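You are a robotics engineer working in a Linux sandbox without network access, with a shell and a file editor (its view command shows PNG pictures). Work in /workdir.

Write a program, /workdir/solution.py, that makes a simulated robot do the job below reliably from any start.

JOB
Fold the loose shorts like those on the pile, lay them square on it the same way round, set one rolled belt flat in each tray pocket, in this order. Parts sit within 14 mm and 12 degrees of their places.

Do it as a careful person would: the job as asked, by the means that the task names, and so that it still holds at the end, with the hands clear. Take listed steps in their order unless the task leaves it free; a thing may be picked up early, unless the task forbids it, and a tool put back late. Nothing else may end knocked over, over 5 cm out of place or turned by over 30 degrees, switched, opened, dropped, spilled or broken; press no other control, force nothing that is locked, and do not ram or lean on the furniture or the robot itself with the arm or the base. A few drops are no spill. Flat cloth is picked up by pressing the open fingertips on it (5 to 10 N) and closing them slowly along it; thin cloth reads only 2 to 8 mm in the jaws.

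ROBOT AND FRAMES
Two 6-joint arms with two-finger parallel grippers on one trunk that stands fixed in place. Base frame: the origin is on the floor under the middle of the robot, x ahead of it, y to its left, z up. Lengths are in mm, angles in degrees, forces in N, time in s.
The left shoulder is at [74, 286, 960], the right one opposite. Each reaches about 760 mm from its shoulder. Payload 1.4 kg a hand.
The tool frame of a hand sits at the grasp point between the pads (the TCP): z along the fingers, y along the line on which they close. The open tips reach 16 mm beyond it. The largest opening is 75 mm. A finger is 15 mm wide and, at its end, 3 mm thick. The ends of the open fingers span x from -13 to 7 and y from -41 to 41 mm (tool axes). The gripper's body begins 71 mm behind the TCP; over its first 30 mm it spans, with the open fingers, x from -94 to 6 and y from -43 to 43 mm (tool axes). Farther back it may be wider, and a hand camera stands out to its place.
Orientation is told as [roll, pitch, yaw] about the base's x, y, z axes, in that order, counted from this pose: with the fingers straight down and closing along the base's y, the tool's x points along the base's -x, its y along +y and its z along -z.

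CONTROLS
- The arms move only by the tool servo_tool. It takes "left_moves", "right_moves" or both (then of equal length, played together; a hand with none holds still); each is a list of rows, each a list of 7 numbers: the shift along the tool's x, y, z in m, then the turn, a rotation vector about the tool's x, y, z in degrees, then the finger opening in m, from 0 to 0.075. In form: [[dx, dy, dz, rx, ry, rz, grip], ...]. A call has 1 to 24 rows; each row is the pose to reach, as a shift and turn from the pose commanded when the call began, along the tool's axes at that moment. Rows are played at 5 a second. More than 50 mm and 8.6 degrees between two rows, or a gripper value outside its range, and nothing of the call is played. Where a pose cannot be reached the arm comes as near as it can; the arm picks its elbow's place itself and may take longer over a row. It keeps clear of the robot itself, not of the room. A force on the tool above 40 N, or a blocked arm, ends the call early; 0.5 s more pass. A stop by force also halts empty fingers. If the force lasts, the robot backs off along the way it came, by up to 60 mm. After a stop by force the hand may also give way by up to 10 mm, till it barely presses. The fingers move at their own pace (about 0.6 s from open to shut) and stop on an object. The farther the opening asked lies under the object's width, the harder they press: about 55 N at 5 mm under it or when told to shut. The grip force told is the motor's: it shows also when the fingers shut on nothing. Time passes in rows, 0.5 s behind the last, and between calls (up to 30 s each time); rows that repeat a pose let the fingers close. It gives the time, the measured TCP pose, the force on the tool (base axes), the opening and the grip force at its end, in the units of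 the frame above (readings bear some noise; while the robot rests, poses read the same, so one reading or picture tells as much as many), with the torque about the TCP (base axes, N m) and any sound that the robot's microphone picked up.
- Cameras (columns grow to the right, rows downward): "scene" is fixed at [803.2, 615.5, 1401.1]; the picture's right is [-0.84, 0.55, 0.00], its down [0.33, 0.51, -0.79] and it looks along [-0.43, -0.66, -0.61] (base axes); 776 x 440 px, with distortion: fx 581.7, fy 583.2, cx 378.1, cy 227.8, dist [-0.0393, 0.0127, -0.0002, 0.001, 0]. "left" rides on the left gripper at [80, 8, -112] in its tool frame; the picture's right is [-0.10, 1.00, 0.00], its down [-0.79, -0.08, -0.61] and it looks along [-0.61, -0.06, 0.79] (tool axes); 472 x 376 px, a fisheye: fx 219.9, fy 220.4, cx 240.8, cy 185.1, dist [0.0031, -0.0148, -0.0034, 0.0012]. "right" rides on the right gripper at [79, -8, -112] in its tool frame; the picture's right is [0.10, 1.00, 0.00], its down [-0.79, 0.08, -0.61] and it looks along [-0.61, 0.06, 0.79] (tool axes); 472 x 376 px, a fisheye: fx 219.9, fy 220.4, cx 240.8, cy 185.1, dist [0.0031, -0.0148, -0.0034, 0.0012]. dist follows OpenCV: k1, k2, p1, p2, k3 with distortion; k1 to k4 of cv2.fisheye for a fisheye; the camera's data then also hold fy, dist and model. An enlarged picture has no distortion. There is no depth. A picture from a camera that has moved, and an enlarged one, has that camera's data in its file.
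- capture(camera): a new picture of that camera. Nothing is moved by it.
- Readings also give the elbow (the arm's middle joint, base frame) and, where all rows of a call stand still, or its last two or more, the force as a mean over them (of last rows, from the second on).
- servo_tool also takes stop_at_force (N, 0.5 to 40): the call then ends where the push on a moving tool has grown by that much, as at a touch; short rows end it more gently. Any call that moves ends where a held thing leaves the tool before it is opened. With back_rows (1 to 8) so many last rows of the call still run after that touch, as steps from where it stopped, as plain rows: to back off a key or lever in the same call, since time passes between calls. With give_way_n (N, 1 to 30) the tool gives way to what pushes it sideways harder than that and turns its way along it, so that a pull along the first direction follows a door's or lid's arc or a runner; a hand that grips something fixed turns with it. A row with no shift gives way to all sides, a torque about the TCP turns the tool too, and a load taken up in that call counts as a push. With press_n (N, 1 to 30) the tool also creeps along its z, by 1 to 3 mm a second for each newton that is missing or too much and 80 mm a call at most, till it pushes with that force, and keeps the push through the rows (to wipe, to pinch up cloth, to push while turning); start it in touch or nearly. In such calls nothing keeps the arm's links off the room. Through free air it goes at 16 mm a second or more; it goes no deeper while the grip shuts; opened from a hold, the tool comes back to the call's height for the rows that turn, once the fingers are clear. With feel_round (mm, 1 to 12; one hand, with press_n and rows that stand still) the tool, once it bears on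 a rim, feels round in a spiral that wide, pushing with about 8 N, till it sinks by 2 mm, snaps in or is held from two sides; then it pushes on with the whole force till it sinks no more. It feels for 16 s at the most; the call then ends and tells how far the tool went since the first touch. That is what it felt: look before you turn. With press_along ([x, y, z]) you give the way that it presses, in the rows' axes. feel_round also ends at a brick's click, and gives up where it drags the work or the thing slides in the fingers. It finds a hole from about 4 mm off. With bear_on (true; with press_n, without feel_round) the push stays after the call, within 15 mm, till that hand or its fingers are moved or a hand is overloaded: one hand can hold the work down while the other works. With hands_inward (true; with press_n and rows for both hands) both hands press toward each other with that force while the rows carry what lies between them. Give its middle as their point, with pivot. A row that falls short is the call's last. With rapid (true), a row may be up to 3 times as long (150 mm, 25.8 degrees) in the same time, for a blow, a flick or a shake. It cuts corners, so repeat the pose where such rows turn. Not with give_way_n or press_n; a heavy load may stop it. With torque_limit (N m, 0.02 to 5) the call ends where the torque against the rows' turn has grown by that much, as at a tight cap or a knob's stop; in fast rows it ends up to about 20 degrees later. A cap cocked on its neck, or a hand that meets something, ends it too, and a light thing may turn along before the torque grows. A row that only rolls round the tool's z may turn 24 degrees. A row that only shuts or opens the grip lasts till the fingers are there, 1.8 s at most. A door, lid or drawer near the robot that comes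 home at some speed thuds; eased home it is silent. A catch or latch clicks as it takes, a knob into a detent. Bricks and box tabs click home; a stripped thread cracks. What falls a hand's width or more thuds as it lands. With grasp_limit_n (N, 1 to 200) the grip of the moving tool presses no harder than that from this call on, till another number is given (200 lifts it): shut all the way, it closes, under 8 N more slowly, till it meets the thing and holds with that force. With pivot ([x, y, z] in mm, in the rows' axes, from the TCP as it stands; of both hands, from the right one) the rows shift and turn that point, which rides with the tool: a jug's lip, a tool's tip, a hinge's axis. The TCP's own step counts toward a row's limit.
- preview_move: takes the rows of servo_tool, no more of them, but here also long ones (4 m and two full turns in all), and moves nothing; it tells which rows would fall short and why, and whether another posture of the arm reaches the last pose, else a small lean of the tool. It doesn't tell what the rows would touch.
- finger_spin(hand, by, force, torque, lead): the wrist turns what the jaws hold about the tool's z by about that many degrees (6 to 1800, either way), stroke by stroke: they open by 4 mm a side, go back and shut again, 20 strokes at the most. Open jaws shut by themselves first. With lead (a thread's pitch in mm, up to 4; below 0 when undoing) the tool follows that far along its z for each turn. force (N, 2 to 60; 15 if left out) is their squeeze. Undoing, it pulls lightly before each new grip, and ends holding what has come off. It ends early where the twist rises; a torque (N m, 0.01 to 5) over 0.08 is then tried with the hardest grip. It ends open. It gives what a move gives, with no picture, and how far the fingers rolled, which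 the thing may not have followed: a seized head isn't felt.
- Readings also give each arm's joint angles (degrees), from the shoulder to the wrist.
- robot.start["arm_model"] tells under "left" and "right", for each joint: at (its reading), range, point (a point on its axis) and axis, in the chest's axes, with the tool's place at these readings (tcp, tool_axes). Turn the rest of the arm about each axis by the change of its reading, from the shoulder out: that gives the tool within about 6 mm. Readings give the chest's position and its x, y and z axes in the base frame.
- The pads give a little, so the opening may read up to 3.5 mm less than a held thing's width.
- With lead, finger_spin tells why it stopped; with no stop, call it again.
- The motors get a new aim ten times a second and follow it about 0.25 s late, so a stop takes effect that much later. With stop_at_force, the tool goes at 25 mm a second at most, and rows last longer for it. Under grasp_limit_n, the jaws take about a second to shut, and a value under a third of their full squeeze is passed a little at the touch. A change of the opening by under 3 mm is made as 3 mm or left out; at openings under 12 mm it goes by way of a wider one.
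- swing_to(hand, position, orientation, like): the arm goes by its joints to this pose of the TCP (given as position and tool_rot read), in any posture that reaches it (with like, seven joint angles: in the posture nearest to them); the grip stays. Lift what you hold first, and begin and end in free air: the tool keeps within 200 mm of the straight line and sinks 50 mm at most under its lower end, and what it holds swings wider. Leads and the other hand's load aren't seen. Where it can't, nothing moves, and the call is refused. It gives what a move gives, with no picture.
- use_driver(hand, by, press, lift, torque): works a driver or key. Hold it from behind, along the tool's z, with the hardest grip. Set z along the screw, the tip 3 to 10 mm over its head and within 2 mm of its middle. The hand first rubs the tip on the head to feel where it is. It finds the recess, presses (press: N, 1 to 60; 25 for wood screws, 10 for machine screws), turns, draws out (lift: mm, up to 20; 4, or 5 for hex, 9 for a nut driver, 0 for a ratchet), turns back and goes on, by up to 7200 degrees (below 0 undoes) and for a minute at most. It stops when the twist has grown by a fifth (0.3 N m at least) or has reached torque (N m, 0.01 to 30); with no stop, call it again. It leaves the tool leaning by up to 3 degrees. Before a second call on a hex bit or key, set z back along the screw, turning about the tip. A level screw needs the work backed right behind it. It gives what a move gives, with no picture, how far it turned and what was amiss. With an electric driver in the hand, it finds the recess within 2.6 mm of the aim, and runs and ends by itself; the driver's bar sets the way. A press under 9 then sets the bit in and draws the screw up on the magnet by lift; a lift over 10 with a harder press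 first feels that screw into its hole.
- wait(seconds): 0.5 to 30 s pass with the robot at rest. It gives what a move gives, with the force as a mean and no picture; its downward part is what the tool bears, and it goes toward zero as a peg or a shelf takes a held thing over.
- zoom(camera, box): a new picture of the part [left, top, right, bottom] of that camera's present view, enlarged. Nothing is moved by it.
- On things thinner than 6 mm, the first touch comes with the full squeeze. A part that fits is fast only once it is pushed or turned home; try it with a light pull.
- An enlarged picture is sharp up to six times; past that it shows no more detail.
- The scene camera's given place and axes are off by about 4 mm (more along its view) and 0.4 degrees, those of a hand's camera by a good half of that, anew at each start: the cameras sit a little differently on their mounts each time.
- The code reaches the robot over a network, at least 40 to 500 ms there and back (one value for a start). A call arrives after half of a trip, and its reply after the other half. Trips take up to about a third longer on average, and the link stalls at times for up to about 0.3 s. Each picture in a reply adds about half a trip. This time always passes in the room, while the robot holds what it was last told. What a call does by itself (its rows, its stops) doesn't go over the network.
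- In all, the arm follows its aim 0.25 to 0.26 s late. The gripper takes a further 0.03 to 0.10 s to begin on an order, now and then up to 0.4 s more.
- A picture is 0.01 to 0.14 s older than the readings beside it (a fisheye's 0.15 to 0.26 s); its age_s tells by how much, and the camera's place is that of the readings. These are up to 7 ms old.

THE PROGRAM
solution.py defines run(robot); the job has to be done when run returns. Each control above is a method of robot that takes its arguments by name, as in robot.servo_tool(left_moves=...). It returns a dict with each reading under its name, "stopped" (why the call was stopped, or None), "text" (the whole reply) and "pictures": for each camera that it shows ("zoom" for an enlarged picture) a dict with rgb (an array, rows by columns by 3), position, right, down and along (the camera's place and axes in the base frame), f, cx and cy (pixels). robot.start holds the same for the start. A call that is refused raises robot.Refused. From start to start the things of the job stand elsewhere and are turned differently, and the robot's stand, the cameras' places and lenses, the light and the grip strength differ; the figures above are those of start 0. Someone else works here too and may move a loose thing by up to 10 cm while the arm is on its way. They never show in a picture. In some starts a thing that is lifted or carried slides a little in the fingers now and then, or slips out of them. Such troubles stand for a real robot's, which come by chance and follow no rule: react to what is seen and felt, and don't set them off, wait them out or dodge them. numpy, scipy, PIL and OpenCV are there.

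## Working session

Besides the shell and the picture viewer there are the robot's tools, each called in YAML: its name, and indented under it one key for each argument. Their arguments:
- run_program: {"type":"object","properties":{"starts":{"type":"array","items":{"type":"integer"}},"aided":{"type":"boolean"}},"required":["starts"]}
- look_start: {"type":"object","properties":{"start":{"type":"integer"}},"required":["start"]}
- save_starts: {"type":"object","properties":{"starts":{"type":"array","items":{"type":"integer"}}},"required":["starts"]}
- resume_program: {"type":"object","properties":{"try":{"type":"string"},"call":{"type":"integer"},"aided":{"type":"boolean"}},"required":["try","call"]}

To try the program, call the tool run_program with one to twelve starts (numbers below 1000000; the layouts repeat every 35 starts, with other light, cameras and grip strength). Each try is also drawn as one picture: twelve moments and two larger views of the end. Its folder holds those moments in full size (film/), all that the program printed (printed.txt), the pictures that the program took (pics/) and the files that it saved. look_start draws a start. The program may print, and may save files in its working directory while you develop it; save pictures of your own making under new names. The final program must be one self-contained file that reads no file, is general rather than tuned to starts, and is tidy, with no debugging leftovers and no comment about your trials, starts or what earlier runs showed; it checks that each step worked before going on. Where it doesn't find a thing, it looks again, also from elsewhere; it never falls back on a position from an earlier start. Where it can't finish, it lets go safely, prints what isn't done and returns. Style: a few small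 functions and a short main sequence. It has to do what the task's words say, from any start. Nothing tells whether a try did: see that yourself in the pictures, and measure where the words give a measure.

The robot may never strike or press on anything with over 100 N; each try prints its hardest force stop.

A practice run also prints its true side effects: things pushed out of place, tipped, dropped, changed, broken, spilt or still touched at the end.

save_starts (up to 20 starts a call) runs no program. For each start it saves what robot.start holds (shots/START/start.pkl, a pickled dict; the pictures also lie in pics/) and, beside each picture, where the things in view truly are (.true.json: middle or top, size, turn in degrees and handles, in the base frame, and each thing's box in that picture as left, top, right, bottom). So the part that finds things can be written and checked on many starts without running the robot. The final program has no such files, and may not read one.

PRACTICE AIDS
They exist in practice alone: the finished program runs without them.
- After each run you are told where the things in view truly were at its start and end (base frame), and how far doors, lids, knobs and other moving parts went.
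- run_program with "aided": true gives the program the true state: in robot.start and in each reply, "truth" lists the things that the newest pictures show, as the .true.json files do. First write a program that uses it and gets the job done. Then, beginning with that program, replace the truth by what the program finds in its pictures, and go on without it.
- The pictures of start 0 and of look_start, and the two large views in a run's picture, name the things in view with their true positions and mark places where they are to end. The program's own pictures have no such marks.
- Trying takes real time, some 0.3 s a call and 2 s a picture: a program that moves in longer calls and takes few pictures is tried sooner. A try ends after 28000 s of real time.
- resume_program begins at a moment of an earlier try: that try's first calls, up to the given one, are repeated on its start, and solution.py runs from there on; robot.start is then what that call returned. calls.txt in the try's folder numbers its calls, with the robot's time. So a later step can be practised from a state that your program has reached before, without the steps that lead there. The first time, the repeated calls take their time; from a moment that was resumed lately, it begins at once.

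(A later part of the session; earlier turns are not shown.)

```bash
cd /workdir && cat src/b_things.py dev.py
```

```text
# ---------------------------------------------------------------- belts and tray in pictures

BELT_TOP = TABLE + 36
TRAY_BOX = np.array([[x, y, z] for x in (-75, 75) for y in (-75, 75) for z in (TABLE, TABLE + 22)])
COMPASS = np.array([way(a)[:2] for a in range(0, 360, 10)])


class Grid:
    """A map of part of the table: rows run along x, columns along y."""

    def __init__(self, x_range, y_range, cell):
        self.origin, self.cell = np.array([x_range[0], y_range[0]], float), cell
        self.x, self.y = np.meshgrid(np.arange(*x_range, cell), np.arange(*y_range, cell), indexing='ij')

    def sample(self, view, z):
        """The view's colours on a level plane, and where it sees that plane."""
        pixels = view.pixels(np.dstack([self.x, self.y, 0 * self.x + z])).astype(np.float32)
        maps = [cv2.remap(plane.astype(np.float32), pixels, None, cv2.INTER_LINEAR) for plane in view.colours()]
        steep = np.hypot(self.x - view.eye[0], self.y - view.eye[1]) < 2.6 * (view.eye[2] - z)
        return (*maps, view.clear(pixels) & steep)

    def points(self, cells):
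        """Table coordinates of (column, row) cells."""
        return np.asarray(cells, float)[..., ::-1] * self.cell + self.origin

    def cells(self, points):
        return np.round((np.asarray(points)[..., :2] - self.origin) / self.cell)[..., ::-1].astype(np.int32)

    def fill(self, polygon):
        return cv2.fillPoly(np.zeros(self.x.shape, np.uint8), [self.cells(polygon)], 1) > 0

    def clearance(self, free):
        return cv2.distanceTransform(np.pad(free, 1).astype(np.uint8), cv2.DIST_L2, 5)[1:-1, 1:-1] * self.cell


BENCH = Grid((100, 1000), (-900, 1200), 2.0)


def outlines(mask, least=0):
    found = cv2.findContours(mask.astype(np.uint8), cv2.RETR_EXTERNAL, cv2.CHAIN_APPROX_NONE)[0]
    return [contour[:, 0] for contour in found if cv2.contourArea(contour) >= least]


def disc(radius):
    x, y = np.ogrid[-int(radius):int(radius) + 1, -int(radius):int(radius) + 1]
    return (np.hypot(x, y) <= radius + 0.3).astype(np.uint8)


def closed(mask, radius):
    return cv2.morphologyEx(mask.astype(np.uint8), cv2.MORPH_CLOSE, disc(radius)) > 0


def opened(mask, radius):
    return cv2.morphologyEx(mask.astype(np.uint8), cv2.MORPH_OPEN, disc(radius)) > 0


def ring_mean(plane, inner, outer):
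    x, y = np.ogrid[-outer:outer + 1, -outer:outer + 1]
    ring = ((np.hypot(x, y) >= inner) & (np.hypot(x, y) <= outer)).astype(np.float32)
    return cv2.filter2D(plane.astype(np.float32), -1, ring / ring.sum())


def find_belts(view, top=BELT_TOP):
    """The tops of the belts that lie flat: olive rings round a dark hole."""
    light, red, yellow, seen = BENCH.sample(view, top)
    olive = (red < -0.07) & (yellow - red > 0.04) & (light < -0.15) & seen
    hole = ring_mean(light, 6, 10) - ring_mean(light, 0, 3)
    share = ring_mean(olive, 5, 10)
    scores = np.where((share > 0.8) & (ring_mean(olive, 17, 19) < 0.5) & (hole > 0.15), hole + 4 * share, 0)
    tops = []
    while scores.max() > 0:
        peak = np.unravel_index(scores.argmax(), scores.shape)
        near = tuple(slice(max(0, i - 4), i + 5) for i in peak)
        weights = np.maximum(hole[near] - hole[near].max() / 2, 0)
        tops.append(at([np.average(grid[near], weights=weights) for grid in (BENCH.x, BENCH.y)], top))
        scores[np.hypot(BENCH.x - tops[-1][0], BENCH.y - tops[-1][1]) < 45] = 0
    return tops


def fit_tray(view, outline):
    """Middle and heading of a tray whose silhouette is the outline, or None."""
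    level = TRAY_BOX[:, 2].mean()
    seen = view.on_plane(outline, level)[:, :2]
    middle, size, angle = cv2.minAreaRect(seen.astype(np.float32))
    if min(size) < 110 or max(size) > 280:
        return None

    def misses(x):
        rays = TRAY_BOX @ turn('z', x[2]).T * [x[3], x[3], 1] + at(x, 0) - view.eye
        cast = view.eye + rays * (level - view.eye[2]) / rays[:, 2:]
        hidden = (cast[:, :2] @ COMPASS.T).max(0) - (seen @ COMPASS.T).max(0)
        return np.r_[np.where(hidden > 0, 2 * np.log1p(abs(hidden) / 2), hidden), 60 * (x[3] - 1)]

    fit = least_squares(misses, [*middle, angle, 1], x_scale=[1, 1, 1, 0.01], loss='soft_l1', max_nfev=25)
    good = abs(fit.x[3] - 1) < 0.18 and np.percentile(abs(fit.fun), 70) < 3.5
    return (at(fit.x, level), fit.x[2]) if good and 100 < fit.x[0] < 950 else None


def find_trays(view):
    """The tray as [(middle, heading)] if the picture shows it whole."""
    _, red, yellow = view.colours()
    hulls = [cv2.convexHull(outline)[:, 0] for outline in outlines(closed((red > 0.2) & (yellow > -0.05), 2), 200)]
    fits = [fit_tray(view, hull) for hull in hulls if view.clear(hull).all() and view.rays(hull)[:, 2].max() < -0.3]
    return [fit for fit in fits if fit]


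def gather(points, radius):
    """Middles of the clusters of points, the fullest first."""
    points, middles = np.array(points).reshape(-1, 3), []
    while len(points):
        near = np.linalg.norm(points[:, None] - points, axis=2) < radius
        middles.append(np.median(points[near[near.sum(1).argmax()]], axis=0))
        points = points[np.linalg.norm(points - middles[-1], axis=1) > max(radius, 40)]
    return middles


# ---------------------------------------------------------------- calibration

POSTURES = [(-39, -20, 150, -8, 47, -86), (-16, -15, 99, 31, 84, -83), (22, 7, 122, -4, 96, -76),
            (31, 3, 90, 72, 110, -47), (-8, 49, 44, 81, 82, -105), (-27, 29, 76, 79, 87, 7),
            (14, 47, 51, 54, 111, 38), (28, 0, 106, 54, 131, 75), (7, -2, 148, -28, 110, 100),
            (6, 2, 103, 70, 88, 86), (-41, 13, 78, 58, 42, 53)]
ARM_SPREAD = [0.6, 0.8, 0.8, 2.5, 2.5, 2.5, 0.001, 0.05, 0.05, 0.15, 0.3, 0.3, 2.5, 2, 2.5]
SPREADS = np.array(2 * ARM_SPREAD + 2 * [0.25, 0.25, 0.25, 2, 2, 2] + [0.3, 0.3, 0.3, 4, 4, 6])


def set_errors(rig, scores):
    """Share out the errors, given in units of their spreads. Straight ahead, an arm is read almost truly."""
    rig.scores, values = scores, scores * SPREADS
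    for hand, own in zip(rig.hands, values[:30].reshape(2, 15)):
        ahead = np.array([0, 25, 75, 80, 90, 0])
        moved = hand.forward(ahead + own[:6])[0] - hand.forward(ahead)[0]
        hand.errors = np.r_[own[:12], own[12:] - moved[:3, 3]]
    rig.mounts = dict(zip(('left', 'right', 'scene'), values[30:].reshape(3, 6)))


def sightings(views, marks, gate):
    """(view, index of the mark, ray in the camera's axes) for each belt or tray seen near a mark."""
    for view, points in views:
        for point in points:
            index = np.linalg.norm(marks - point, axis=1).argmin()
            if np.linalg.norm(marks[index] - point) < gate:
                ray = (point - view.eye) @ view.axes
                yield view, index, ray / np.linalg.norm(ray)


def robust_fit(misses, x, weights, scale):
    """Gauss-Newton on rows of misses, heeding outliers less; weights hold x near zero."""
    for _ in range(3):
        miss = misses(x)
        slopes = np.stack([(misses(x + 1e-3 * unit) - miss) / 1e-3 for unit in np.eye(len(x))], -1)
        step = np.zeros(len(x))
        for _ in range(15):
            trust = 1 / (1 + ((miss + slopes @ step) ** 2).sum(1) / scale ** 2)
            normal = np.einsum('n,nki,nkj->ij', trust, slopes, slopes, optimize=True) + np.diag(weights)
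            step = -np.linalg.solve(normal, np.einsum('n,nki,nk->i', trust, slopes, miss) + weights * x)
        x = x + step
    return x


def adjust(rig, marks, seen, scale):
    """Fit the errors of the arms and cameras, and the marks, to the sightings."""
    groups = []
    for hand in (*rig.hands, None):
        own = [(view.told, view.q, index, ray) for view, index, ray in seen if view.hand is hand]
        groups += [(hand, *map(np.array, zip(*own)))] if own else []

    def misses(x):
        set_errors(rig, x[:48])
        places, parts = marks + x[48:].reshape(-1, 2) @ np.eye(2, 3), []
        for hand, told, q, index, rays in groups:
            mount = rig.mounts[hand.name if hand else 'scene']
            poses = told @ frame(mount[3:], spin(mount[:3]))
            poses = hand.correction(q) @ poses if hand else poses
            local = ((places[index] - poses[:, :3, 3])[:, None] @ poses[:, :3, :3])[:, 0]
            parts.append((local / np.linalg.norm(local, axis=1)[:, None] - rays) / 0.003)
        return np.vstack(parts)

    loose = np.zeros(2 * len(marks))
    x = robust_fit(misses, np.r_[rig.scores, loose], np.r_[np.ones(48), loose + 1e-5], scale)
    set_errors(rig, x[:48])
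    return marks + x[48:].reshape(-1, 2) @ np.eye(2, 3)


def fit_views(rig, views, passes):
    """Adjust in passes of (gate, scale); gives the belts' places."""
    for gate, scale in passes:
        belts = [find_belts(view) for view in views]
        trays = [[middle for middle, _ in find_trays(view)] for view in views]
        trusted = 1 if gate > 40 and len(belts[0]) >= 3 else len(views)
        marks = np.array(gather(sum(belts[:trusted], []), gate / 2)[:4] + gather(sum(trays, []), gate)[:1])
        if len(marks) < 3:
            raise Trouble('the belts and the tray were not found')
        seen = list(sightings(zip(views, map(list.__add__, belts, trays)), marks, gate))
        marks = adjust(rig, marks, seen, scale)
        for view in views:
            view.correct()
    return [mark for mark in marks if mark[2] == BELT_TOP]


def tour(rig, hand, middle):
    """Pictures of the things from many postures of one arm."""
    facing = np.clip(hand.bearing(middle), -50, 50) * hand.axes[0, 2]
    views = [rig.look(hand) for posture in POSTURES if rig.swing(hand, np.add(posture, [facing, 0, 0, 0, 0, 0]))]
    rig.rest(hand)
    return views


# ======== development wrapper
import pickle,time,traceback
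np.set_printoptions(precision=1,suppress=True,linewidth=200)
import builtins
def print(*a): builtins.print(*a,file=open('out.txt','a'),flush=True)
LOG=[];STATES=[];NOW={'t':0};T0=time.time()
_call,_look=Rig.call,Rig.look
def call(s,control,**a):
    r=_call(s,control,**a);NOW['t']=r.get('time_s',NOW['t']);NOW['r']=r
    ex=[l[:170] for l in r['text'].split('\n') if l and not l.startswith(('left_','right_','chest','time_s','left joints','right joints','truth','stops so far','hardest','stopped in'))] if control in('servo_tool','swing_to') else []
    if ex or r.get('stopped'): print('   !!',NOW['t'],control,r.get('stopped'),ex)
    return r
def look(s,hand=None,box=None):
    v=_look(s,hand,box);r=NOW['r'];pic=dict(r['pictures']['zoom' if box else v.name])
    import sys;f=sys._getframe(1);tag=f.f_code.co_name+'<'+f.f_back.f_code.co_name
    e=dict(pic=pic,cam=v.name,q=v.q,opening=v.opening,truth=r.get('truth'),t=NOW['t'],tag=tag,cal=(s.left.errors,s.right.errors,s.mounts,s.wood),pose={h.name:h.pose() for h in s.hands})
    pic['rgb']=cv2.imencode('.png',pic['rgb'])[1]
    LOG.append(e);open('log.pkl','ab').write(pickle.dumps(e));v.truth=r.get('truth');v.index=len(LOG)-1
    return v
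Rig.call,Rig.look=call,look
def say(rig,tag,*hs):
    for h in hs or rig.hands:
        p,R=h.pose();print(f"{tag} t={NOW['t']} {h.name[0]} p={p} e={p-h.goal[0]} re={twist(R@h.goal[1].T)} w={h.width} q={h.q.astype(int)}")
def mark(rig,world,name):
    st=dict(hands=[h.__dict__ for h in rig.hands],mounts=rig.mounts,wood=rig.wood,scores=rig.scores,world=world.__dict__)
    STATES.append((name,NOW['t'],pickle.dumps(st)));pickle.dump(STATES,open('states.pkl','wb'));print('==',name,'t',NOW['t'],'real',int(time.time()-T0))
def restore(robot):
    import zlib,base64
    st=pickle.loads(zlib.decompress(base64.b64decode(STATE[min(STATE,key=lambda t:abs(t-robot.start['time_s']))])));rig=Rig.__new__(Rig);rig.robot=robot;rig.mounts=st['mounts'];rig.wood=st['wood'];rig.scores=st['scores']
    rig.left,rig.right=rig.hands=tuple(Hand.__new__(Hand) for _ in 'lr')
    for h,d in zip(rig.hands,st['hands']): h.__dict__=d
    world=World();world.__dict__.update(st['world']);return rig,world
def steps(robot,*fs):
    rig,world=restore(robot) if STATE else (Rig(robot),World())
    names=[f.__name__ for f in fs]
    try:
        for f in fs[names.index(FROM) if FROM in names else 0:]:
            mark(rig,world,f.__name__);f(rig,world)
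        mark(rig,world,'end')
    except Exception: print(traceback.format_exc()[-1500:]);builtins.print(traceback.format_exc()[-150:])
    rig.look()
def traced(name,after=None):
    f=globals()[name]
    def g(*a,**k):
        r=f(*a,**k)
        short=lambda x: x.name if isinstance(x,Hand) else '' if isinstance(x,(Rig,World,View)) else 'R' if getattr(x,'shape',0)==(3,3) else '..' if getattr(x,'size',0)>24 else '('+' '.join(map(short,x))+')' if isinstance(x,(tuple,list)) else '{'+' '.join(short(k)+':'+short(v) for k,v in x.items())+'}' if isinstance(x,dict) else f'{x:.1f}' if isinstance(x,float) else str(x)
        print(f"{NOW['t']:.0f} {name}",short(a),'->',short(r))
        if after: after(*a)
        return r
    globals()[name]=g
def scene(rig,p,size):
    "enlarged scene picture round a point"
    v=View(rig,None,SCENE[0]);c=v.pixels(np.array(p,float));r=size/2*v.focus[0]/np.linalg.norm(v.eye-p);H,W=v.rgb.shape[:2]
    return rig.look(None,[int(max(0,c[0]-r*1.3)),int(max(0,c[1]-r*.8)),int(min(W,c[0]+r*1.3)),int(min(H,c[1]+r*.8))])
SCENE=[]
_steps=steps
def steps(robot,*fs):
    SCENE.append(robot.capture(camera='scene')['pictures']['scene']);_steps(robot,*fs)
def cloth_truth(*vs):
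    for v in vs:
        for t in v.truth or []:
            if 'own_corners' in t: return np.array(t['own_corners'])
def widths(rig,*a): print('      w',rig.left.width,rig.right.width)
```

```bash
cd /workdir && cat src/c_parts.py
```

```text
# ---------------------------------------------------------------- the table

CORNERS = np.array([[1, 1, 0], [1, -1, 0], [-1, -1, 0], [-1, 1, 0]])
SEAM = np.array([[30, 215], [-100, 245], [-180, 278], [-330, 325], [-480, 325]])  # from the waist's middle, with room
CAMERA = np.array([80, 0, -112])  # in the tool frame
REACHES = (655, 690)  # from an arm's base to a belt: with ease, and at most


class World:
    """What is known of the table and the things on it."""
    belts = tray = home = edge = free = waist = None


def square(middle, heading, half):
    return at(middle) + half * CORNERS @ turn('z', heading).T


def distances(point):
    return np.hypot(BENCH.x - point[0], BENCH.y - point[1])


def cheapest(costs, allowed, z):
    best = np.unravel_index(np.where(allowed, costs, np.inf).argmin(), costs.shape)
    return np.array([BENCH.x[best], BENCH.y[best], z])


def aim(hand, point, distance):
    """A pose with the fingers pointing at the point, from as nearly above as the arm gets."""
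    rotations = [tool(hand.bearing(point), tilt) for tilt in range(10, 70, 5)]
    poses = [(point - distance * rotation[:, 2], rotation) for rotation in rotations]
    return next((pose for pose in poses if hand.shortfall(*pose) < 3), None) or aim(
        hand, at(hand.base + 0.9 * (point - hand.base), point[2]), distance)


def peek(rig, hand, point, distance=170):
    rig.move({hand: aim(hand, point, distance)}, hold=1)
    return rig.look(hand)


def search(rig, point, distances):
    """Views of a point from the right hand, then of the table from the scene camera and from the hand."""
    for distance in distances:
        yield peek(rig, rig.right, point, distance)
    rig.rest(*rig.hands)
    yield rig.look()
    for y in (-500, -300, -100, 100):
        yield peek(rig, rig.right, at((520, y)), 330)


def vote(views, z, test):
    """Where on a level plane most views, the nearer ones counting more, pass a colour test."""
    passed = total = 1e-30
    for view in views:
        *colours, seen = BENCH.sample(view, z)
        weight = seen * (1 if view.hand else 16) / np.hypot(distances(view.eye), view.eye[2] - z) ** 4
        passed, total = passed + weight * test(*colours), total + weight
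    return (passed - 1e-30) / total


def is_wood(light, red, yellow):
    return (red + yellow > -0.13) & (red < 0.09) & (abs(yellow) < 0.13) & (light > -0.6)


def is_cloth(light, red, yellow):
    """Clearly bluer than grey, or a paler sheen right beside that."""
    blue = -red - yellow
    typical = np.median(np.r_[blue[(blue > 0.52) & (light > -1.6)], 0.65])
    sure = opened((cv2.blur(blue, (3, 3)) > 0.75 * typical) & (yellow < -0.15), 2)
    return (cv2.dilate(sure.astype(np.uint8), disc(4)) > 0) & (blue > 0.45 * typical)


def sight_tray(views, near):
    """The tray's middle and heading; of its four like headings, the one nearest to near."""
    trays = [tray for view in views for tray in find_trays(view)]
    if not trays:
        return None
    middle = gather([place for place, _ in trays], 10)[0]
    turns = [heading for place, heading in trays if apart(place, middle) < 15]
    heading = np.degrees(np.angle(np.exp(4j * np.radians(turns)).sum())) / 4
    return middle, near + wrap(heading - near, 90)


def map_table(world, views):
    """Where the table is free, or will be once the belts, the tray and the heap are moved."""
    wood = vote(views, TABLE + 8, is_wood) > 0.6
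    rows = wood[:, (BENCH.y[0] > -200) & (BENCH.y[0] < 500)].mean(1)
    world.edge = BENCH.x[np.argmax(rows > 0.5), 0]
    cloth = opened(vote(views, TABLE + 8, is_cloth) > 0.3, 10)
    loose = BENCH.fill(square(*world.tray, 90)) | (BENCH.clearance(~cloth) < 40)
    for belt in world.belts:
        loose |= distances(belt) < 45
    taken = ~(wood | loose) & (BENCH.x > world.edge + 20)
    taken &= opened(taken, 4) | (BENCH.clearance(~loose) > 30)
    taken = cv2.morphologyEx(taken.astype(np.uint8), cv2.MORPH_CLOSE, np.ones((1, 71), np.uint8))
    world.free = ~closed(taken, 12) & (BENCH.x > world.edge + 20) & (BENCH.y > BENCH.y.min())


def survey(rig, world):
    """Calibrate the arms and cameras on the belts and the tray, and map the table."""
    rig.move({hand: (None, None, 0) for hand in rig.hands})
    rig.rest(*rig.hands)
    views = [rig.look()]
    things = find_belts(views[0]) + [middle for middle, _ in find_trays(views[0])]
    middle = np.median(things, axis=0) if things else at((500, 0))
    for hand in rig.hands[::-1]:
        views += tour(rig, hand, middle)
    for y in (middle[1] - 250, -650):
        place = np.array([400, y, 1080])
        rig.move({rig.right: (place, tool(rig.right.bearing(place), 0))})
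        views.append(rig.look(rig.right))
    world.belts = fit_views(rig, views, [(70, 8), (24, 3), (14, 1.5)])
    world.tray = world.home = sight_tray(views, 0)
    if len(world.belts) < 4 or not world.tray:
        raise Trouble('the four belts and the tray were not all found')
    map_table(world, views)


def filling_place(hand, world):
    """Where the tray can be filled: at home, or a straight push short of it. Gives the push too."""
    middle, heading = world.home
    pushes = sorted(heading + 90 * np.arange(-2, 3), key=lambda push: abs(wrap(push - hand.bearing(middle))))[:2]
    for reach, short, push in product(REACHES, [0, *range(20, 200, 5)], pushes):
        place = middle - short * way(push)
        if (max(map(hand.radius, square(place, heading, 36))) < reach + 12 * (short == 0)
                and (short == 0 or world.free[BENCH.fill(square(place, heading, 80))].all())):
            return place, push
    raise Trouble('the tray stands out of reach')


def tray_spot(hand, world, area):
    """Where the tray can wait beside the area, or None."""
    if not area[BENCH.fill(square(*world.tray, 78))].any():
        return world.tray
    room = cv2.erode((world.free & ~area).astype(np.uint8), np.ones((81, 81), np.uint8)) > 0
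    room &= (abs(BENCH.y - world.waist[1] + 350) < 150) & (distances(hand.base) < 715)
    if room.any():
        costs = distances(hand.base) - 5 * np.minimum(BENCH.clearance(room), 16)
        return cheapest(costs, room, TABLE), world.tray[1] - wrap(world.tray[1], 90)


def belt_spots(hand, world, barred, reach):
    """Where the belts in the barred part of the table can wait outside it, or None."""
    radii, room = distances(hand.base), BENCH.clearance(world.free)
    beside = BENCH.clearance(~barred)
    usable = (room > 50) & (beside > 30) & (radii > 280) & (radii < reach)
    places, spots = list(world.belts), {}
    for i in sorted(range(4), key=lambda i: hand.radius(places[i])):
        if beside[tuple(BENCH.cells(places[i])[::-1])] < 26:
            allowed = usable & np.all([distances(place) > 82 for place in places[:i] + places[i + 1:]], axis=0)
            if not allowed.any():
                return None
            places[i] = spots[i] = cheapest(radii - 0.4 * BENCH.y - 5 * np.minimum(room, 68), allowed, BELT_TOP)
    return spots


def lay_area(waist, margin=0):
    """The table that the spread shorts take up, with a margin on their right for the hand."""
    right = SEAM * [1, -1] - margin * np.outer([0.4, 0.6, 1, 1, 1], [0, 1])
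    return BENCH.fill(np.r_[SEAM, right[::-1]] + waist[:2])


def plan_table(hand, world):
    """Choose where the shorts are spread out. Gives the waiting places of the tray and the belts."""
    fixed = ~world.free & (BENCH.x > world.edge + 110)
    for y in range(int(np.clip(world.pile[1] - 470, 0, 120)), 201, 10):
        world.waist = at((645 + 0.3 * y, y))
        if (lay_area(world.waist, 30) & fixed & (BENCH.y < y)).sum() < 25:
            break
    trays = [world.home, (filling_place(hand, world)[0], world.home[1])]
    for margin, reach in product((45, 20, 0), REACHES):
        spot = tray_spot(hand, world, lay_area(world.waist, margin))
        if spot:
            barred = np.any([BENCH.fill(square(*tray, 92)) for tray in trays + [spot]], axis=0)
            barred |= lay_area(world.waist, margin + 20) | (BENCH.y > world.waist[1])
            spots = belt_spots(hand, world, barred, reach)
            if spots is not None:
                return spot, spots
    raise Trouble('there is no room to spread out the shorts')


# ---------------------------------------------------------------- handling the belts and the tray

def strain(hand, world, pose):
    """Zero for a pose in reach that keeps the hand off the robot's base and its camera off the things."""
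    camera, wrist = pose[0] + pose[1] @ CAMERA, pose[0] - 200 * pose[1][:, 2]
    crowded = camera[2] < TABLE + 58 and (any(apart(belt, camera) < 60 for belt in world.belts)
                                          or not world.free[distances(camera) < 35].all())
    return (max(0, hand.shortfall(*pose) - 2) + max(0, 205 - min(wrist[0], camera[0]))
            + max(0, TABLE + (58 if crowded else 20) - camera[2]))


def lower(rig, hand, pose, opening=None):
    """Come down on a pose from straight above."""
    position, rotation = pose
    ready = rig.move({hand: [(position + 65 * UP, rotation, opening), (position + 24 * UP, None)]}, hold=1)
    if ready:
        rig.settle(hand, within=1.5)
    return ready and rig.move({hand: pose}, rows=3, hold=1)


def rise(rig, hand, height=65, opening=None):
    """Open or shut the fingers, then go straight up."""
    if opening is not None:
        rig.move({hand: (None, None, opening)})
    risen = rig.move({hand: (hand.goal[0] + height * UP, None)}, rows=3)
    hand.trim = np.zeros(3)
    return risen


def sight_belt(rig, world, index):
    """Look for one belt from above its last known place, then from farther off."""
    others = world.belts[:index] + world.belts[index + 1:]
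    for view in search(rig, world.belts[index], (170, 320)):
        found = [belt for belt in find_belts(view) if all(apart(belt, other) > 30 for other in others)]
        if found:
            return min(found, key=lambda belt: apart(belt, world.belts[index]))
    raise Trouble('a belt was lost from sight')


def belt_grip(hand, world, top, tilt):
    """(strain, pose) of the easiest grip on a flat belt at that tilt."""
    grips = []
    for swing in (0, -45, 45, -90, 90):
        heading = hand.bearing(top) + swing
        pose = tips_at(top + 5 * way(heading) - 15 * UP, tool(heading, tilt))
        grips.append((strain(hand, world, pose) + abs(swing) / 45, pose))
        if grips[0][0] == 0 or hand.radius(top) > 400:
            break
    return min(grips, key=lambda grip: grip[0])


def belt_poses(hand, world, start, goal):
    """Poses for taking a belt and setting it down, as like in tilt as can be."""
    tilts = np.arange(0, 56, 5)
    picks, places = ([belt_grip(hand, world, top, tilt) for tilt in tilts] for top in (start, goal))
    costs = [[3 * (pick[0] + place[0]) for place in places] for pick in picks]
    costs += abs(tilts[:, None] - tilts) + 0.1 * abs(tilts - 30)
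    i, j = np.unravel_index(costs.argmin(), costs.shape)
    return picks[i][1], places[j][1]


def carry_belt(rig, hand, world, index, goal):
    """One try at setting a belt down with its top at the goal."""
    pick, place = belt_poses(hand, world, world.belts[index], goal)
    held = lower(rig, hand, pick, 75) and rise(rig, hand, opening=0) and 46 < hand.width < 62
    if held:
        held = lower(rig, hand, place) and 46 < hand.width < 62
        world.belts[index] = goal if held else at(hand.pose()[0], BELT_TOP)
    rise(rig, hand, opening=63 if held else 75)
    if not held:
        rig.rest(hand)


def hand_over(rig, world, index):
    """The left hand brings a belt to free table that the right hand reaches easily."""
    room = BENCH.clearance(world.free & ~BENCH.fill(square(*world.tray, 90)))
    for other in world.belts:
        room = np.minimum(room, distances(other) - 30)
    reaches = np.maximum(distances(rig.left.base), distances(rig.right.base))
    rig.rest(rig.right)
    carry_belt(rig, rig.left, world, index, cheapest(reaches, (room > 70) & (BENCH.x > 400), BELT_TOP))
    rig.rest(rig.left)


def bring_belt(rig, world, index, goal):
    """Find a belt afresh and, unless it is at the goal, try once to carry it there. Tells whether it was."""
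    for _ in range(2):
        known, world.belts[index] = world.belts[index], sight_belt(rig, world, index)
        if apart(world.belts[index], known) < 40:
            break
    if goal[2] == BELT_TOP and apart(world.belts[index], goal) < 12:
        return True
    if rig.right.radius(world.belts[index]) > REACHES[1]:
        hand_over(rig, world, index)
    else:
        carry_belt(rig, rig.right, world, index, goal)
    return False


def check_tray(rig, world):
    """Look for the tray from above its last known place, then from elsewhere. Gives the view."""
    for view in search(rig, world.tray[0], (300, 380)):
        tray = sight_tray([view], world.tray[1])
        if tray:
            world.tray = tray
            return view
    raise Trouble('the tray was lost from sight')


def tray_poses(hand, world, goal):
    """Poses for holding the tray by a wall or a divider, where it stands and at the goal."""
    options = []
    for quarter in range(0, 360, 90):
        if abs(wrap(world.tray[1] + quarter - hand.bearing(world.tray[0]))) < 70:
            for side, tilt in product((0, 73, -73), range(25, 56, 5)):
                poses = [tips_at(at(middle, TABLE + 10) + turn('z', heading + quarter) @ [-38, side, 0],
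                                 tool(heading + quarter, tilt)) for middle, heading in (world.tray, goal)]
                options.append((sum(strain(hand, world, pose) for pose in poses) + abs(side) / 40 + tilt / 50, poses))
    return min(options, key=lambda option: option[0])[1]


def move_tray(rig, world, goal):
    """Carry the empty tray till it is seen at the goal."""
    hand = rig.right
    for _ in range(6):
        check_tray(rig, world)
        if apart(world.tray[0], goal[0]) < 8 and abs(world.tray[1] - goal[1]) < 5:
            return
        pick, place = tray_poses(hand, world, goal)
        held = lower(rig, hand, pick, 34) and rise(rig, hand, opening=0) and hand.width > 0.5
        if held:
            held = lower(rig, hand, place)
            world.tray = at(goal[0] + hand.pose()[0] - place[0]), goal[1]
        rise(rig, hand, opening=30)
        if not held:
            rig.rest(hand)
    raise Trouble('the tray could not be moved')


def push_tray(rig, world, heading):
    """Slide the filled tray along the heading to its home, with the open fingers on its near wall."""
    hand, ends = rig.right, [world.tray[0] - 95 * way(heading), world.home[0] - 80 * way(heading)]
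    options = [[tips_at(at(end, TABLE + 6), tool(heading, tilt)) for end in ends] for tilt in range(25, 56, 5)]
    start, end = min(options, key=lambda poses: sum(strain(hand, world, pose) for pose in poses))
    if lower(rig, hand, start, 75) and rig.move({hand: end}, step=10, hold=1):
        rig.settle(hand)
        rig.move({hand: (end[0] - 15 * way(heading), None)}, rows=2)
        world.tray = world.home
    rise(rig, hand)


def clear_table(rig, world):
    """Set the belts and the tray aside, to make room for the shorts."""
    spot, spots = plan_table(rig.right, world)
    for index, goal in spots.items():
        if not any(bring_belt(rig, world, index, goal) for _ in range(6)):
            raise Trouble('a belt could not be set aside')
    if spot is not world.tray:
        move_tray(rig, world, spot)
    rig.rest(rig.right)


def check_pockets(rig, world):
    """Look at the tray. Gives its empty pockets and the indices of the belts that are in none."""
    found = find_belts(check_tray(rig, world), BELT_TOP + 4)
    pockets = [at(pocket, BELT_TOP + 4) for pocket in square(*world.tray, 36)]
    seated = [pocket for pocket in pockets if any(abs(turn('z', -world.tray[1]) @ (belt - pocket)).max() < 10 for belt in found)]
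    gaps = np.reshape([apart(belt, pocket) for belt in world.belts for pocket in seated], (4, -1))
    matches = dict(zip(*linear_sum_assignment(gaps)))
    for index, pocket in matches.items():
        world.belts[index] = seated[pocket]
    return [pocket for pocket in pockets if not any(pocket is other for other in seated)], set(range(4)) - set(matches)


def fill_tray(rig, world):
    """Bring the tray back and set a belt in each pocket, the far ones first."""
    hand, pushes = rig.right, 0
    place, heading = filling_place(hand, world)
    move_tray(rig, world, (place, world.home[1]))
    for _ in range(14):
        empty, loose = check_pockets(rig, world)
        if empty:
            index = max(loose, key=lambda i: (apart(world.belts[i], world.tray[0]) < 110, hand.radius(world.belts[i])))
            bring_belt(rig, world, index, max(empty, key=hand.radius))
        elif (world.home[0] - world.tray[0]) @ way(heading) > 12 and pushes < 2:
            push_tray(rig, world, heading)
            pushes += 1
        else:
            return rig.rest(hand)
    raise Trouble('not every pocket has its belt')
```

run_program:
  starts: [5,9,14,30,2,18]
  aided: true

```text
start 5: the program ran to its end; ended at 375 s after 249 calls; force stops 0; side effects: none; picture: runs/075_start5/film.png
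truly, at the start (base frame, mm): blue work shorts middle [489.0, 44.0, 773.0], its own corners (two of the hem, then the upper outer ends) [[443.0, 60.0, 741.0], [441.0, -54.0, 741.0], [548.0, -76.0, 747.0], [583.0, 44.0, 742.0]], the middle of its top edge [511.0, -30.0, 741.0], 18% lying open; orange tray middle [680.0, -356.0, 751.0], turned -85.0 degrees; rolled belt middle [352.0, -369.0, 758.0], turned -151.0 degrees; rolled belt middle [323.0, -481.0, 758.0], turned -66.0 degrees; rolled belt middle [530.0, -169.0, 758.0], turned -95.0 degrees; rolled belt middle [359.0, -256.0, 758.0], turned -165.0 degrees; clip body middle [320.0, -560.0, 759.0], turned -86.0 degrees; clip body middle [405.0, -564.0, 759.0], turned -97.0 degrees; clip body middle [490.0, -568.0, 759.0], turned -81.0 degrees; lot tag middle [565.0, -560.0, 759.0], turned -82.0 degrees
truly, at the end (base frame, mm): blue work shorts middle [444.0, -12.0, 743.0], its own corners (two of the hem, then the upper outer ends) [[210.0, 255.0, 723.0], [223.0, -303.0, 749.0], [672.0, -187.0, 757.0], [671.0, 173.0, 747.0]], the middle of its top edge [666.0, -8.0, 746.0], 91% lying open; orange tray middle [680.0, -356.0, 751.0], turned -85.0 degrees; rolled belt middle [363.0, -406.0, 758.0], turned -157.0 degrees; rolled belt middle [323.0, -481.0, 758.0], turned -66.0 degrees; rolled belt middle [406.0, -474.0, 758.0], turned -137.0 degrees; rolled belt middle [440.0, -382.0, 758.0], turned -170.0 degrees; folded work shorts middle [532.0, 429.0, 764.0], turned -93.0 degrees; folded work shorts middle [523.0, 420.0, 748.0], turned -95.0 degrees
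le "solution.py", line 1237, in take_spine
    raise Trouble('the inseams could not be pinched')
<run_path>.Trouble: the inseams could not be pinched

start 9: the program ran to its end; ended at 361 s after 289 calls; force stops 0; side effects: none; picture: runs/075_start9/film.png
truly, at the start (base frame, mm): blue work shorts middle [383.0, 352.0, 773.0], its own corners (two of the hem, then the upper outer ends) [[336.0, 364.0, 741.0], [344.0, 249.0, 741.0], [452.0, 237.0, 747.0], [477.0, 360.0, 742.0]], the middle of its top edge [411.0, 280.0, 741.0], 18% lying open; orange tray middle [534.0, -118.0, 751.0], turned -9.0 degrees; rolled belt middle [322.0, 100.0, 758.0], turned -37.0 degrees; rolled belt middle [395.0, -97.0, 758.0], turned 51.0 degrees; rolled belt middle [319.0, -8.0, 758.0], turned -161.0 degrees; rolled belt middle [334.0, -220.0, 758.0], turned -100.0 degrees; looped wire rope middle [280.0, -615.0, 759.0], turned -90.0 degrees; clip body middle [270.0, -310.0, 759.0], turned -86.0 degrees; clip body middle [355.0, -314.0, 759.0], turned -97.0 degrees; rope rest middle [280.0, -600.0, 747.0], turned -90.0 degrees; clip body middle [440.0, -318.0, 759.0], turned -81.0 degrees; lot tag middle [515.0, -310.0, 759.0], turned -82.0 degrees
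truly, at the end (base frame, mm): blue work shorts middle [474.0, 121.0, 746.0], its own corners (two of the hem, then the upper outer ends) [[299.0, 357.0, 754.0], [281.0, -98.0, 741.0], [695.0, -54.0, 759.0], [706.0, 304.0, 746.0]], the middle of its top edge [700.0, 113.0, 741.0], 85% lying open; orange tray middle [639.0, -266.0, 751.0], turned 0.0 degrees; rolled belt middle [513.0, -514.0, 758.0], turned -6.0 degrees; rolled belt middle [515.0, -434.0, 758.0], turned -133.0 degrees; folded work shorts middle [446.0, 727.0, 764.0], turned -113.0 degrees; folded work shorts middle [449.0, 731.0, 748.0], turned -116.0 degrees; clip body middle [270.0, -310.0, 759.0], turned -86.0 degrees; clip body middle [355.0, -314.0, 759.0], turned -97.0 degrees
le "solution.py", line 1237, in take_spine
    raise Trouble('the inseams could not be pinched')
<run_path>.Trouble: the inseams could not be pinched

start 14: the program ran to its end; ended at 384 s after 271 calls; force stops 0; side effects: none; picture: runs/075_start14/film.png
truly, at the start (base frame, mm): blue work shorts middle [492.0, 488.0, 773.0], its own corners (two of the hem, then the upper outer ends) [[444.0, 482.0, 741.0], [493.0, 378.0, 741.0], [598.0, 406.0, 747.0], [576.0, 529.0, 742.0]], the middle of its top edge [544.0, 431.0, 741.0], 18% lying open; orange tray middle [658.0, 125.0, 751.0], turned -70.0 degrees; rolled belt middle [300.0, 254.0, 758.0], turned 9.0 degrees; rolled belt middle [263.0, -30.0, 758.0], turned 149.0 degrees; rolled belt middle [369.0, 88.0, 758.0], turned -110.0 degrees; rolled belt middle [509.0, -71.0, 758.0], turned -16.0 degrees; clip body middle [270.0, -160.0, 759.0], turned -86.0 degrees; clip body middle [355.0, -164.0, 759.0], turned -97.0 degrees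; clip body middle [440.0, -168.0, 759.0], turned -81.0 degrees; lot tag middle [515.0, -160.0, 759.0], turned -82.0 degrees
truly, at the end (base frame, mm): blue work shorts middle [501.0, 208.0, 745.0], its own corners (two of the hem, then the upper outer ends) [[295.0, 482.0, 746.0], [335.0, -5.0, 741.0], [723.0, 23.0, 767.0], [734.0, 383.0, 747.0]], the middle of its top edge [725.0, 197.0, 742.0], 88% lying open; orange tray middle [696.0, -135.0, 751.0], turned -90.0 degrees; rolled belt middle [512.0, -291.0, 758.0], turned 96.0 degrees; rolled belt middle [508.0, -376.0, 758.0], turned -171.0 degrees; rolled belt middle [515.0, -459.0, 758.0], turned -63.0 degrees; clip body middle [270.0, -160.0, 759.0], turned -86.0 degrees; clip body middle [355.0, -164.0, 759.0], turned -97.0 degrees; clip body middle [440.0, -168.0, 759.0], turned -81.0 degrees; lot tag middle [515.0, -160.0, 759.0], turned -82.0 degrees
le "solution.py", line 1237, in take_spine
    raise Trouble('the inseams could not be pinched')
<run_path>.Trouble: the inseams could not be pinched

start 30: the program ran to its end; ended at 540 s after 384 calls; force stops 0; side effects: shorts pile is still touched; work shorts is still touched; picture: runs/075_start30/film.png
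truly, at the start (base frame, mm): blue work shorts middle [477.0, 528.0, 773.0], its own corners (two of the hem, then the upper outer ends) [[429.0, 537.0, 741.0], [444.0, 423.0, 741.0], [552.0, 416.0, 747.0], [570.0, 541.0, 742.0]], the middle of its top edge [509.0, 457.0, 741.0], 18% lying open; orange tray middle [703.0, 32.0, 751.0], turned -54.0 degrees; rolled belt middle [357.0, -5.0, 758.0], turned 134.0 degrees; rolled belt middle [500.0, -77.0, 758.0], turned 36.0 degrees; rolled belt middle [539.0, 293.0, 758.0], turned -92.0 degrees; rolled belt middle [503.0, 212.0, 758.0], turned 11.0 degrees; looped wire rope middle [380.0, -465.0, 759.0], turned -90.0 degrees; rope rest middle [380.0, -450.0, 747.0], turned -90.0 degrees; clip body middle [370.0, -160.0, 759.0], turned -86.0 degrees; clip body middle [455.0, -164.0, 759.0], turned -97.0 degrees; clip body middle [540.0, -168.0, 759.0], turned -81.0 degrees; clip saddle middle [375.0, -730.0, 744.0], turned -96.0 degrees; clip saddle middle [460.0, -730.0, 744.0], turned -85.0 degrees; lot tag middle [615.0, -160.0, 759.0], turned -82.0 degrees
truly, at the end (base frame, mm): blue work shorts middle [709.0, 577.0, 766.0], its own corners (two of the hem, then the upper outer ends) [[674.0, 439.0, 757.0], [614.0, 458.0, 753.0], [748.0, 428.0, 775.0], [736.0, 438.0, 750.0]], the middle of its top edge [892.0, 519.0, 761.0], 26% lying open; orange tray middle [751.0, -149.0, 751.0], turned -90.0 degrees; rolled belt middle [618.0, -278.0, 758.0], turned 92.0 degrees; rolled belt middle [616.0, -361.0, 758.0], turned 3.0 degrees; rolled belt middle [614.0, -528.0, 758.0], turned 161.0 degrees; rolled belt middle [614.0, -444.0, 758.0], turned -53.0 degrees; folded work shorts middle [500.0, 846.0, 748.0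], turned -94.0 degrees; folded work shorts middle [508.0, 858.0, 764.0], turned -91.0 degrees
ead for s in (0.25, 0.5, 0.75, 1)]
                          ~~~~~^~~~~~~
ValueError: operands could not be broadcast together with shapes (3,) (2,)

start 2: the program ran to its end; ended at 362 s after 256 calls; force stops 0; side effects: belt is still touched; picture: runs/075_start2/film.png
truly, at the start (base frame, mm): blue work shorts middle [331.0, 276.0, 773.0], its own corners (two of the hem, then the upper outer ends) [[285.0, 292.0, 741.0], [285.0, 177.0, 741.0], [392.0, 156.0, 747.0], [425.0, 278.0, 742.0]], the middle of its top edge [354.0, 202.0, 741.0], 18% lying open; orange tray middle [600.0, 76.0, 751.0], turned -22.0 degrees; rolled belt middle [284.0, -268.0, 758.0], turned -61.0 degrees; rolled belt middle [427.0, -108.0, 758.0], turned -57.0 degrees; rolled belt middle [430.0, 30.0, 758.0], turned 175.0 degrees; rolled belt middle [310.0, 85.0, 758.0], turned 119.0 degrees; clip body middle [220.0, -360.0, 759.0], turned -86.0 degrees; clip body middle [305.0, -364.0, 759.0], turned -97.0 degrees; clip body middle [390.0, -368.0, 759.0], turned -81.0 degrees; lot tag middle [465.0, -360.0, 759.0], turned -82.0 degrees
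truly, at the end (base frame, mm): blue work shorts middle [331.0, 276.0, 773.0], its own corners (two of the hem, then the upper outer ends) [[285.0, 292.0, 741.0], [285.0, 177.0, 741.0], [392.0, 156.0, 747.0], [425.0, 278.0, 742.0]], the middle of its top edge [354.0, 202.0, 741.0], 18% lying open; orange tray middle [600.0, 76.0, 751.0], turned -22.0 degrees; rolled belt middle [346.0, -301.0, 758.0], turned -70.0 degrees; rolled belt middle [428.0, -279.0, 758.0], turned -81.0 degrees; rolled belt middle [247.0, -643.0, 825.0], turned 74.0 degrees; rolled belt middle [469.0, -469.0, 758.0], turned 37.0 degrees; looped wire rope middle [222.0, -664.0, 759.0], turned -92.0 degrees; rope rest middle [230.0, -650.0, 747.0], turned -90.0 degrees; folded work shorts middle [391.0, 665.0, 764.0], turned -85.0 degrees; folded work shorts middle [385.0, 655.0, 748.0], turned -87.0 degrees; clip body middle [220.0, -360.0, 759.0], turned -86.0 degrees; clip body middle [305.0, -364.0, 759.0], turned -97.0 degrees; clip body middle [390.0, -368.0, 759.0], turned -81.0 degrees; lot tag middle [465.0, -360.0, 759.0], turned -82.0 degrees; leaflet middle [639.0, -650.0, 873.0], turned -90.0 degrees
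^
  File "solution.py", line 935, in clear_table
    raise Trouble('a belt could not be set aside')
<run_path>.Trouble: a belt could not be set aside

start 18: the program ran to its end; ended at 453 s after 298 calls; force stops 0; side effects: work shorts is still touched; picture: runs/075_start18/film.png
truly, at the start (base frame, mm): blue work shorts middle [365.0, 428.0, 773.0], its own corners (two of the hem, then the upper outer ends) [[317.0, 436.0, 741.0], [335.0, 323.0, 741.0], [444.0, 320.0, 747.0], [458.0, 445.0, 742.0]], the middle of its top edge [399.0, 359.0, 741.0], 18% lying open; orange tray middle [554.0, -72.0, 751.0], turned 17.0 degrees; rolled belt middle [393.0, -68.0, 758.0], turned -9.0 degrees; rolled belt middle [310.0, -4.0, 758.0], turned 97.0 degrees; rolled belt middle [228.0, -153.0, 758.0], turned 10.0 degrees; rolled belt middle [465.0, 175.0, 758.0], turned -117.0 degrees; looped wire rope middle [230.0, -565.0, 759.0], turned -90.0 degrees; rope rest middle [230.0, -550.0, 747.0], turned -90.0 degrees; clip body middle [305.0, -264.0, 759.0], turned -97.0 degrees; clip body middle [220.0, -260.0, 759.0], turned -86.0 degrees; clip body middle [390.0, -268.0, 759.0], turned -81.0 degrees; lot tag middle [465.0, -260.0, 759.0], turned -82.0 degrees; leaflet middle [639.0, -550.0, 873.0], turned -90.0 degrees
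truly, at the end (base frame, mm): blue work shorts middle [466.0, 28.0, 752.0], its own corners (two of the hem, then the upper outer ends) [[258.0, -57.0, 742.0], [332.0, -167.0, 742.0], [697.0, 68.0, 747.0], [588.0, 84.0, 741.0]], the middle of its top edge [633.0, 218.0, 743.0], 49% lying open; orange tray middle [668.0, -244.0, 751.0], turned 0.0 degrees; rolled belt middle [463.0, -476.0, 758.0], turned -68.0 degrees; rolled belt middle [549.0, -237.0, 758.0], turned 55.0 degrees; rolled belt middle [460.0, -391.0, 758.0], turned -90.0 degrees; rolled belt middle [472.0, -559.0, 758.0], turned 160.0 degrees; lot tag middle [465.0, -260.0, 759.0], turned -82.0 degrees; clip body middle [390.0, -268.0, 759.0], turned -81.0 degrees; clip body middle [305.0, -264.0, 759.0], turned -97.0 degrees; clip body middle [220.0, -260.0, 759.0], turned -86.0 degrees
", line 1284, in fold_across
    raise Trouble('the halved shorts could not be taken up')
<run_path>.Trouble: the halved shorts could not be taken up
```

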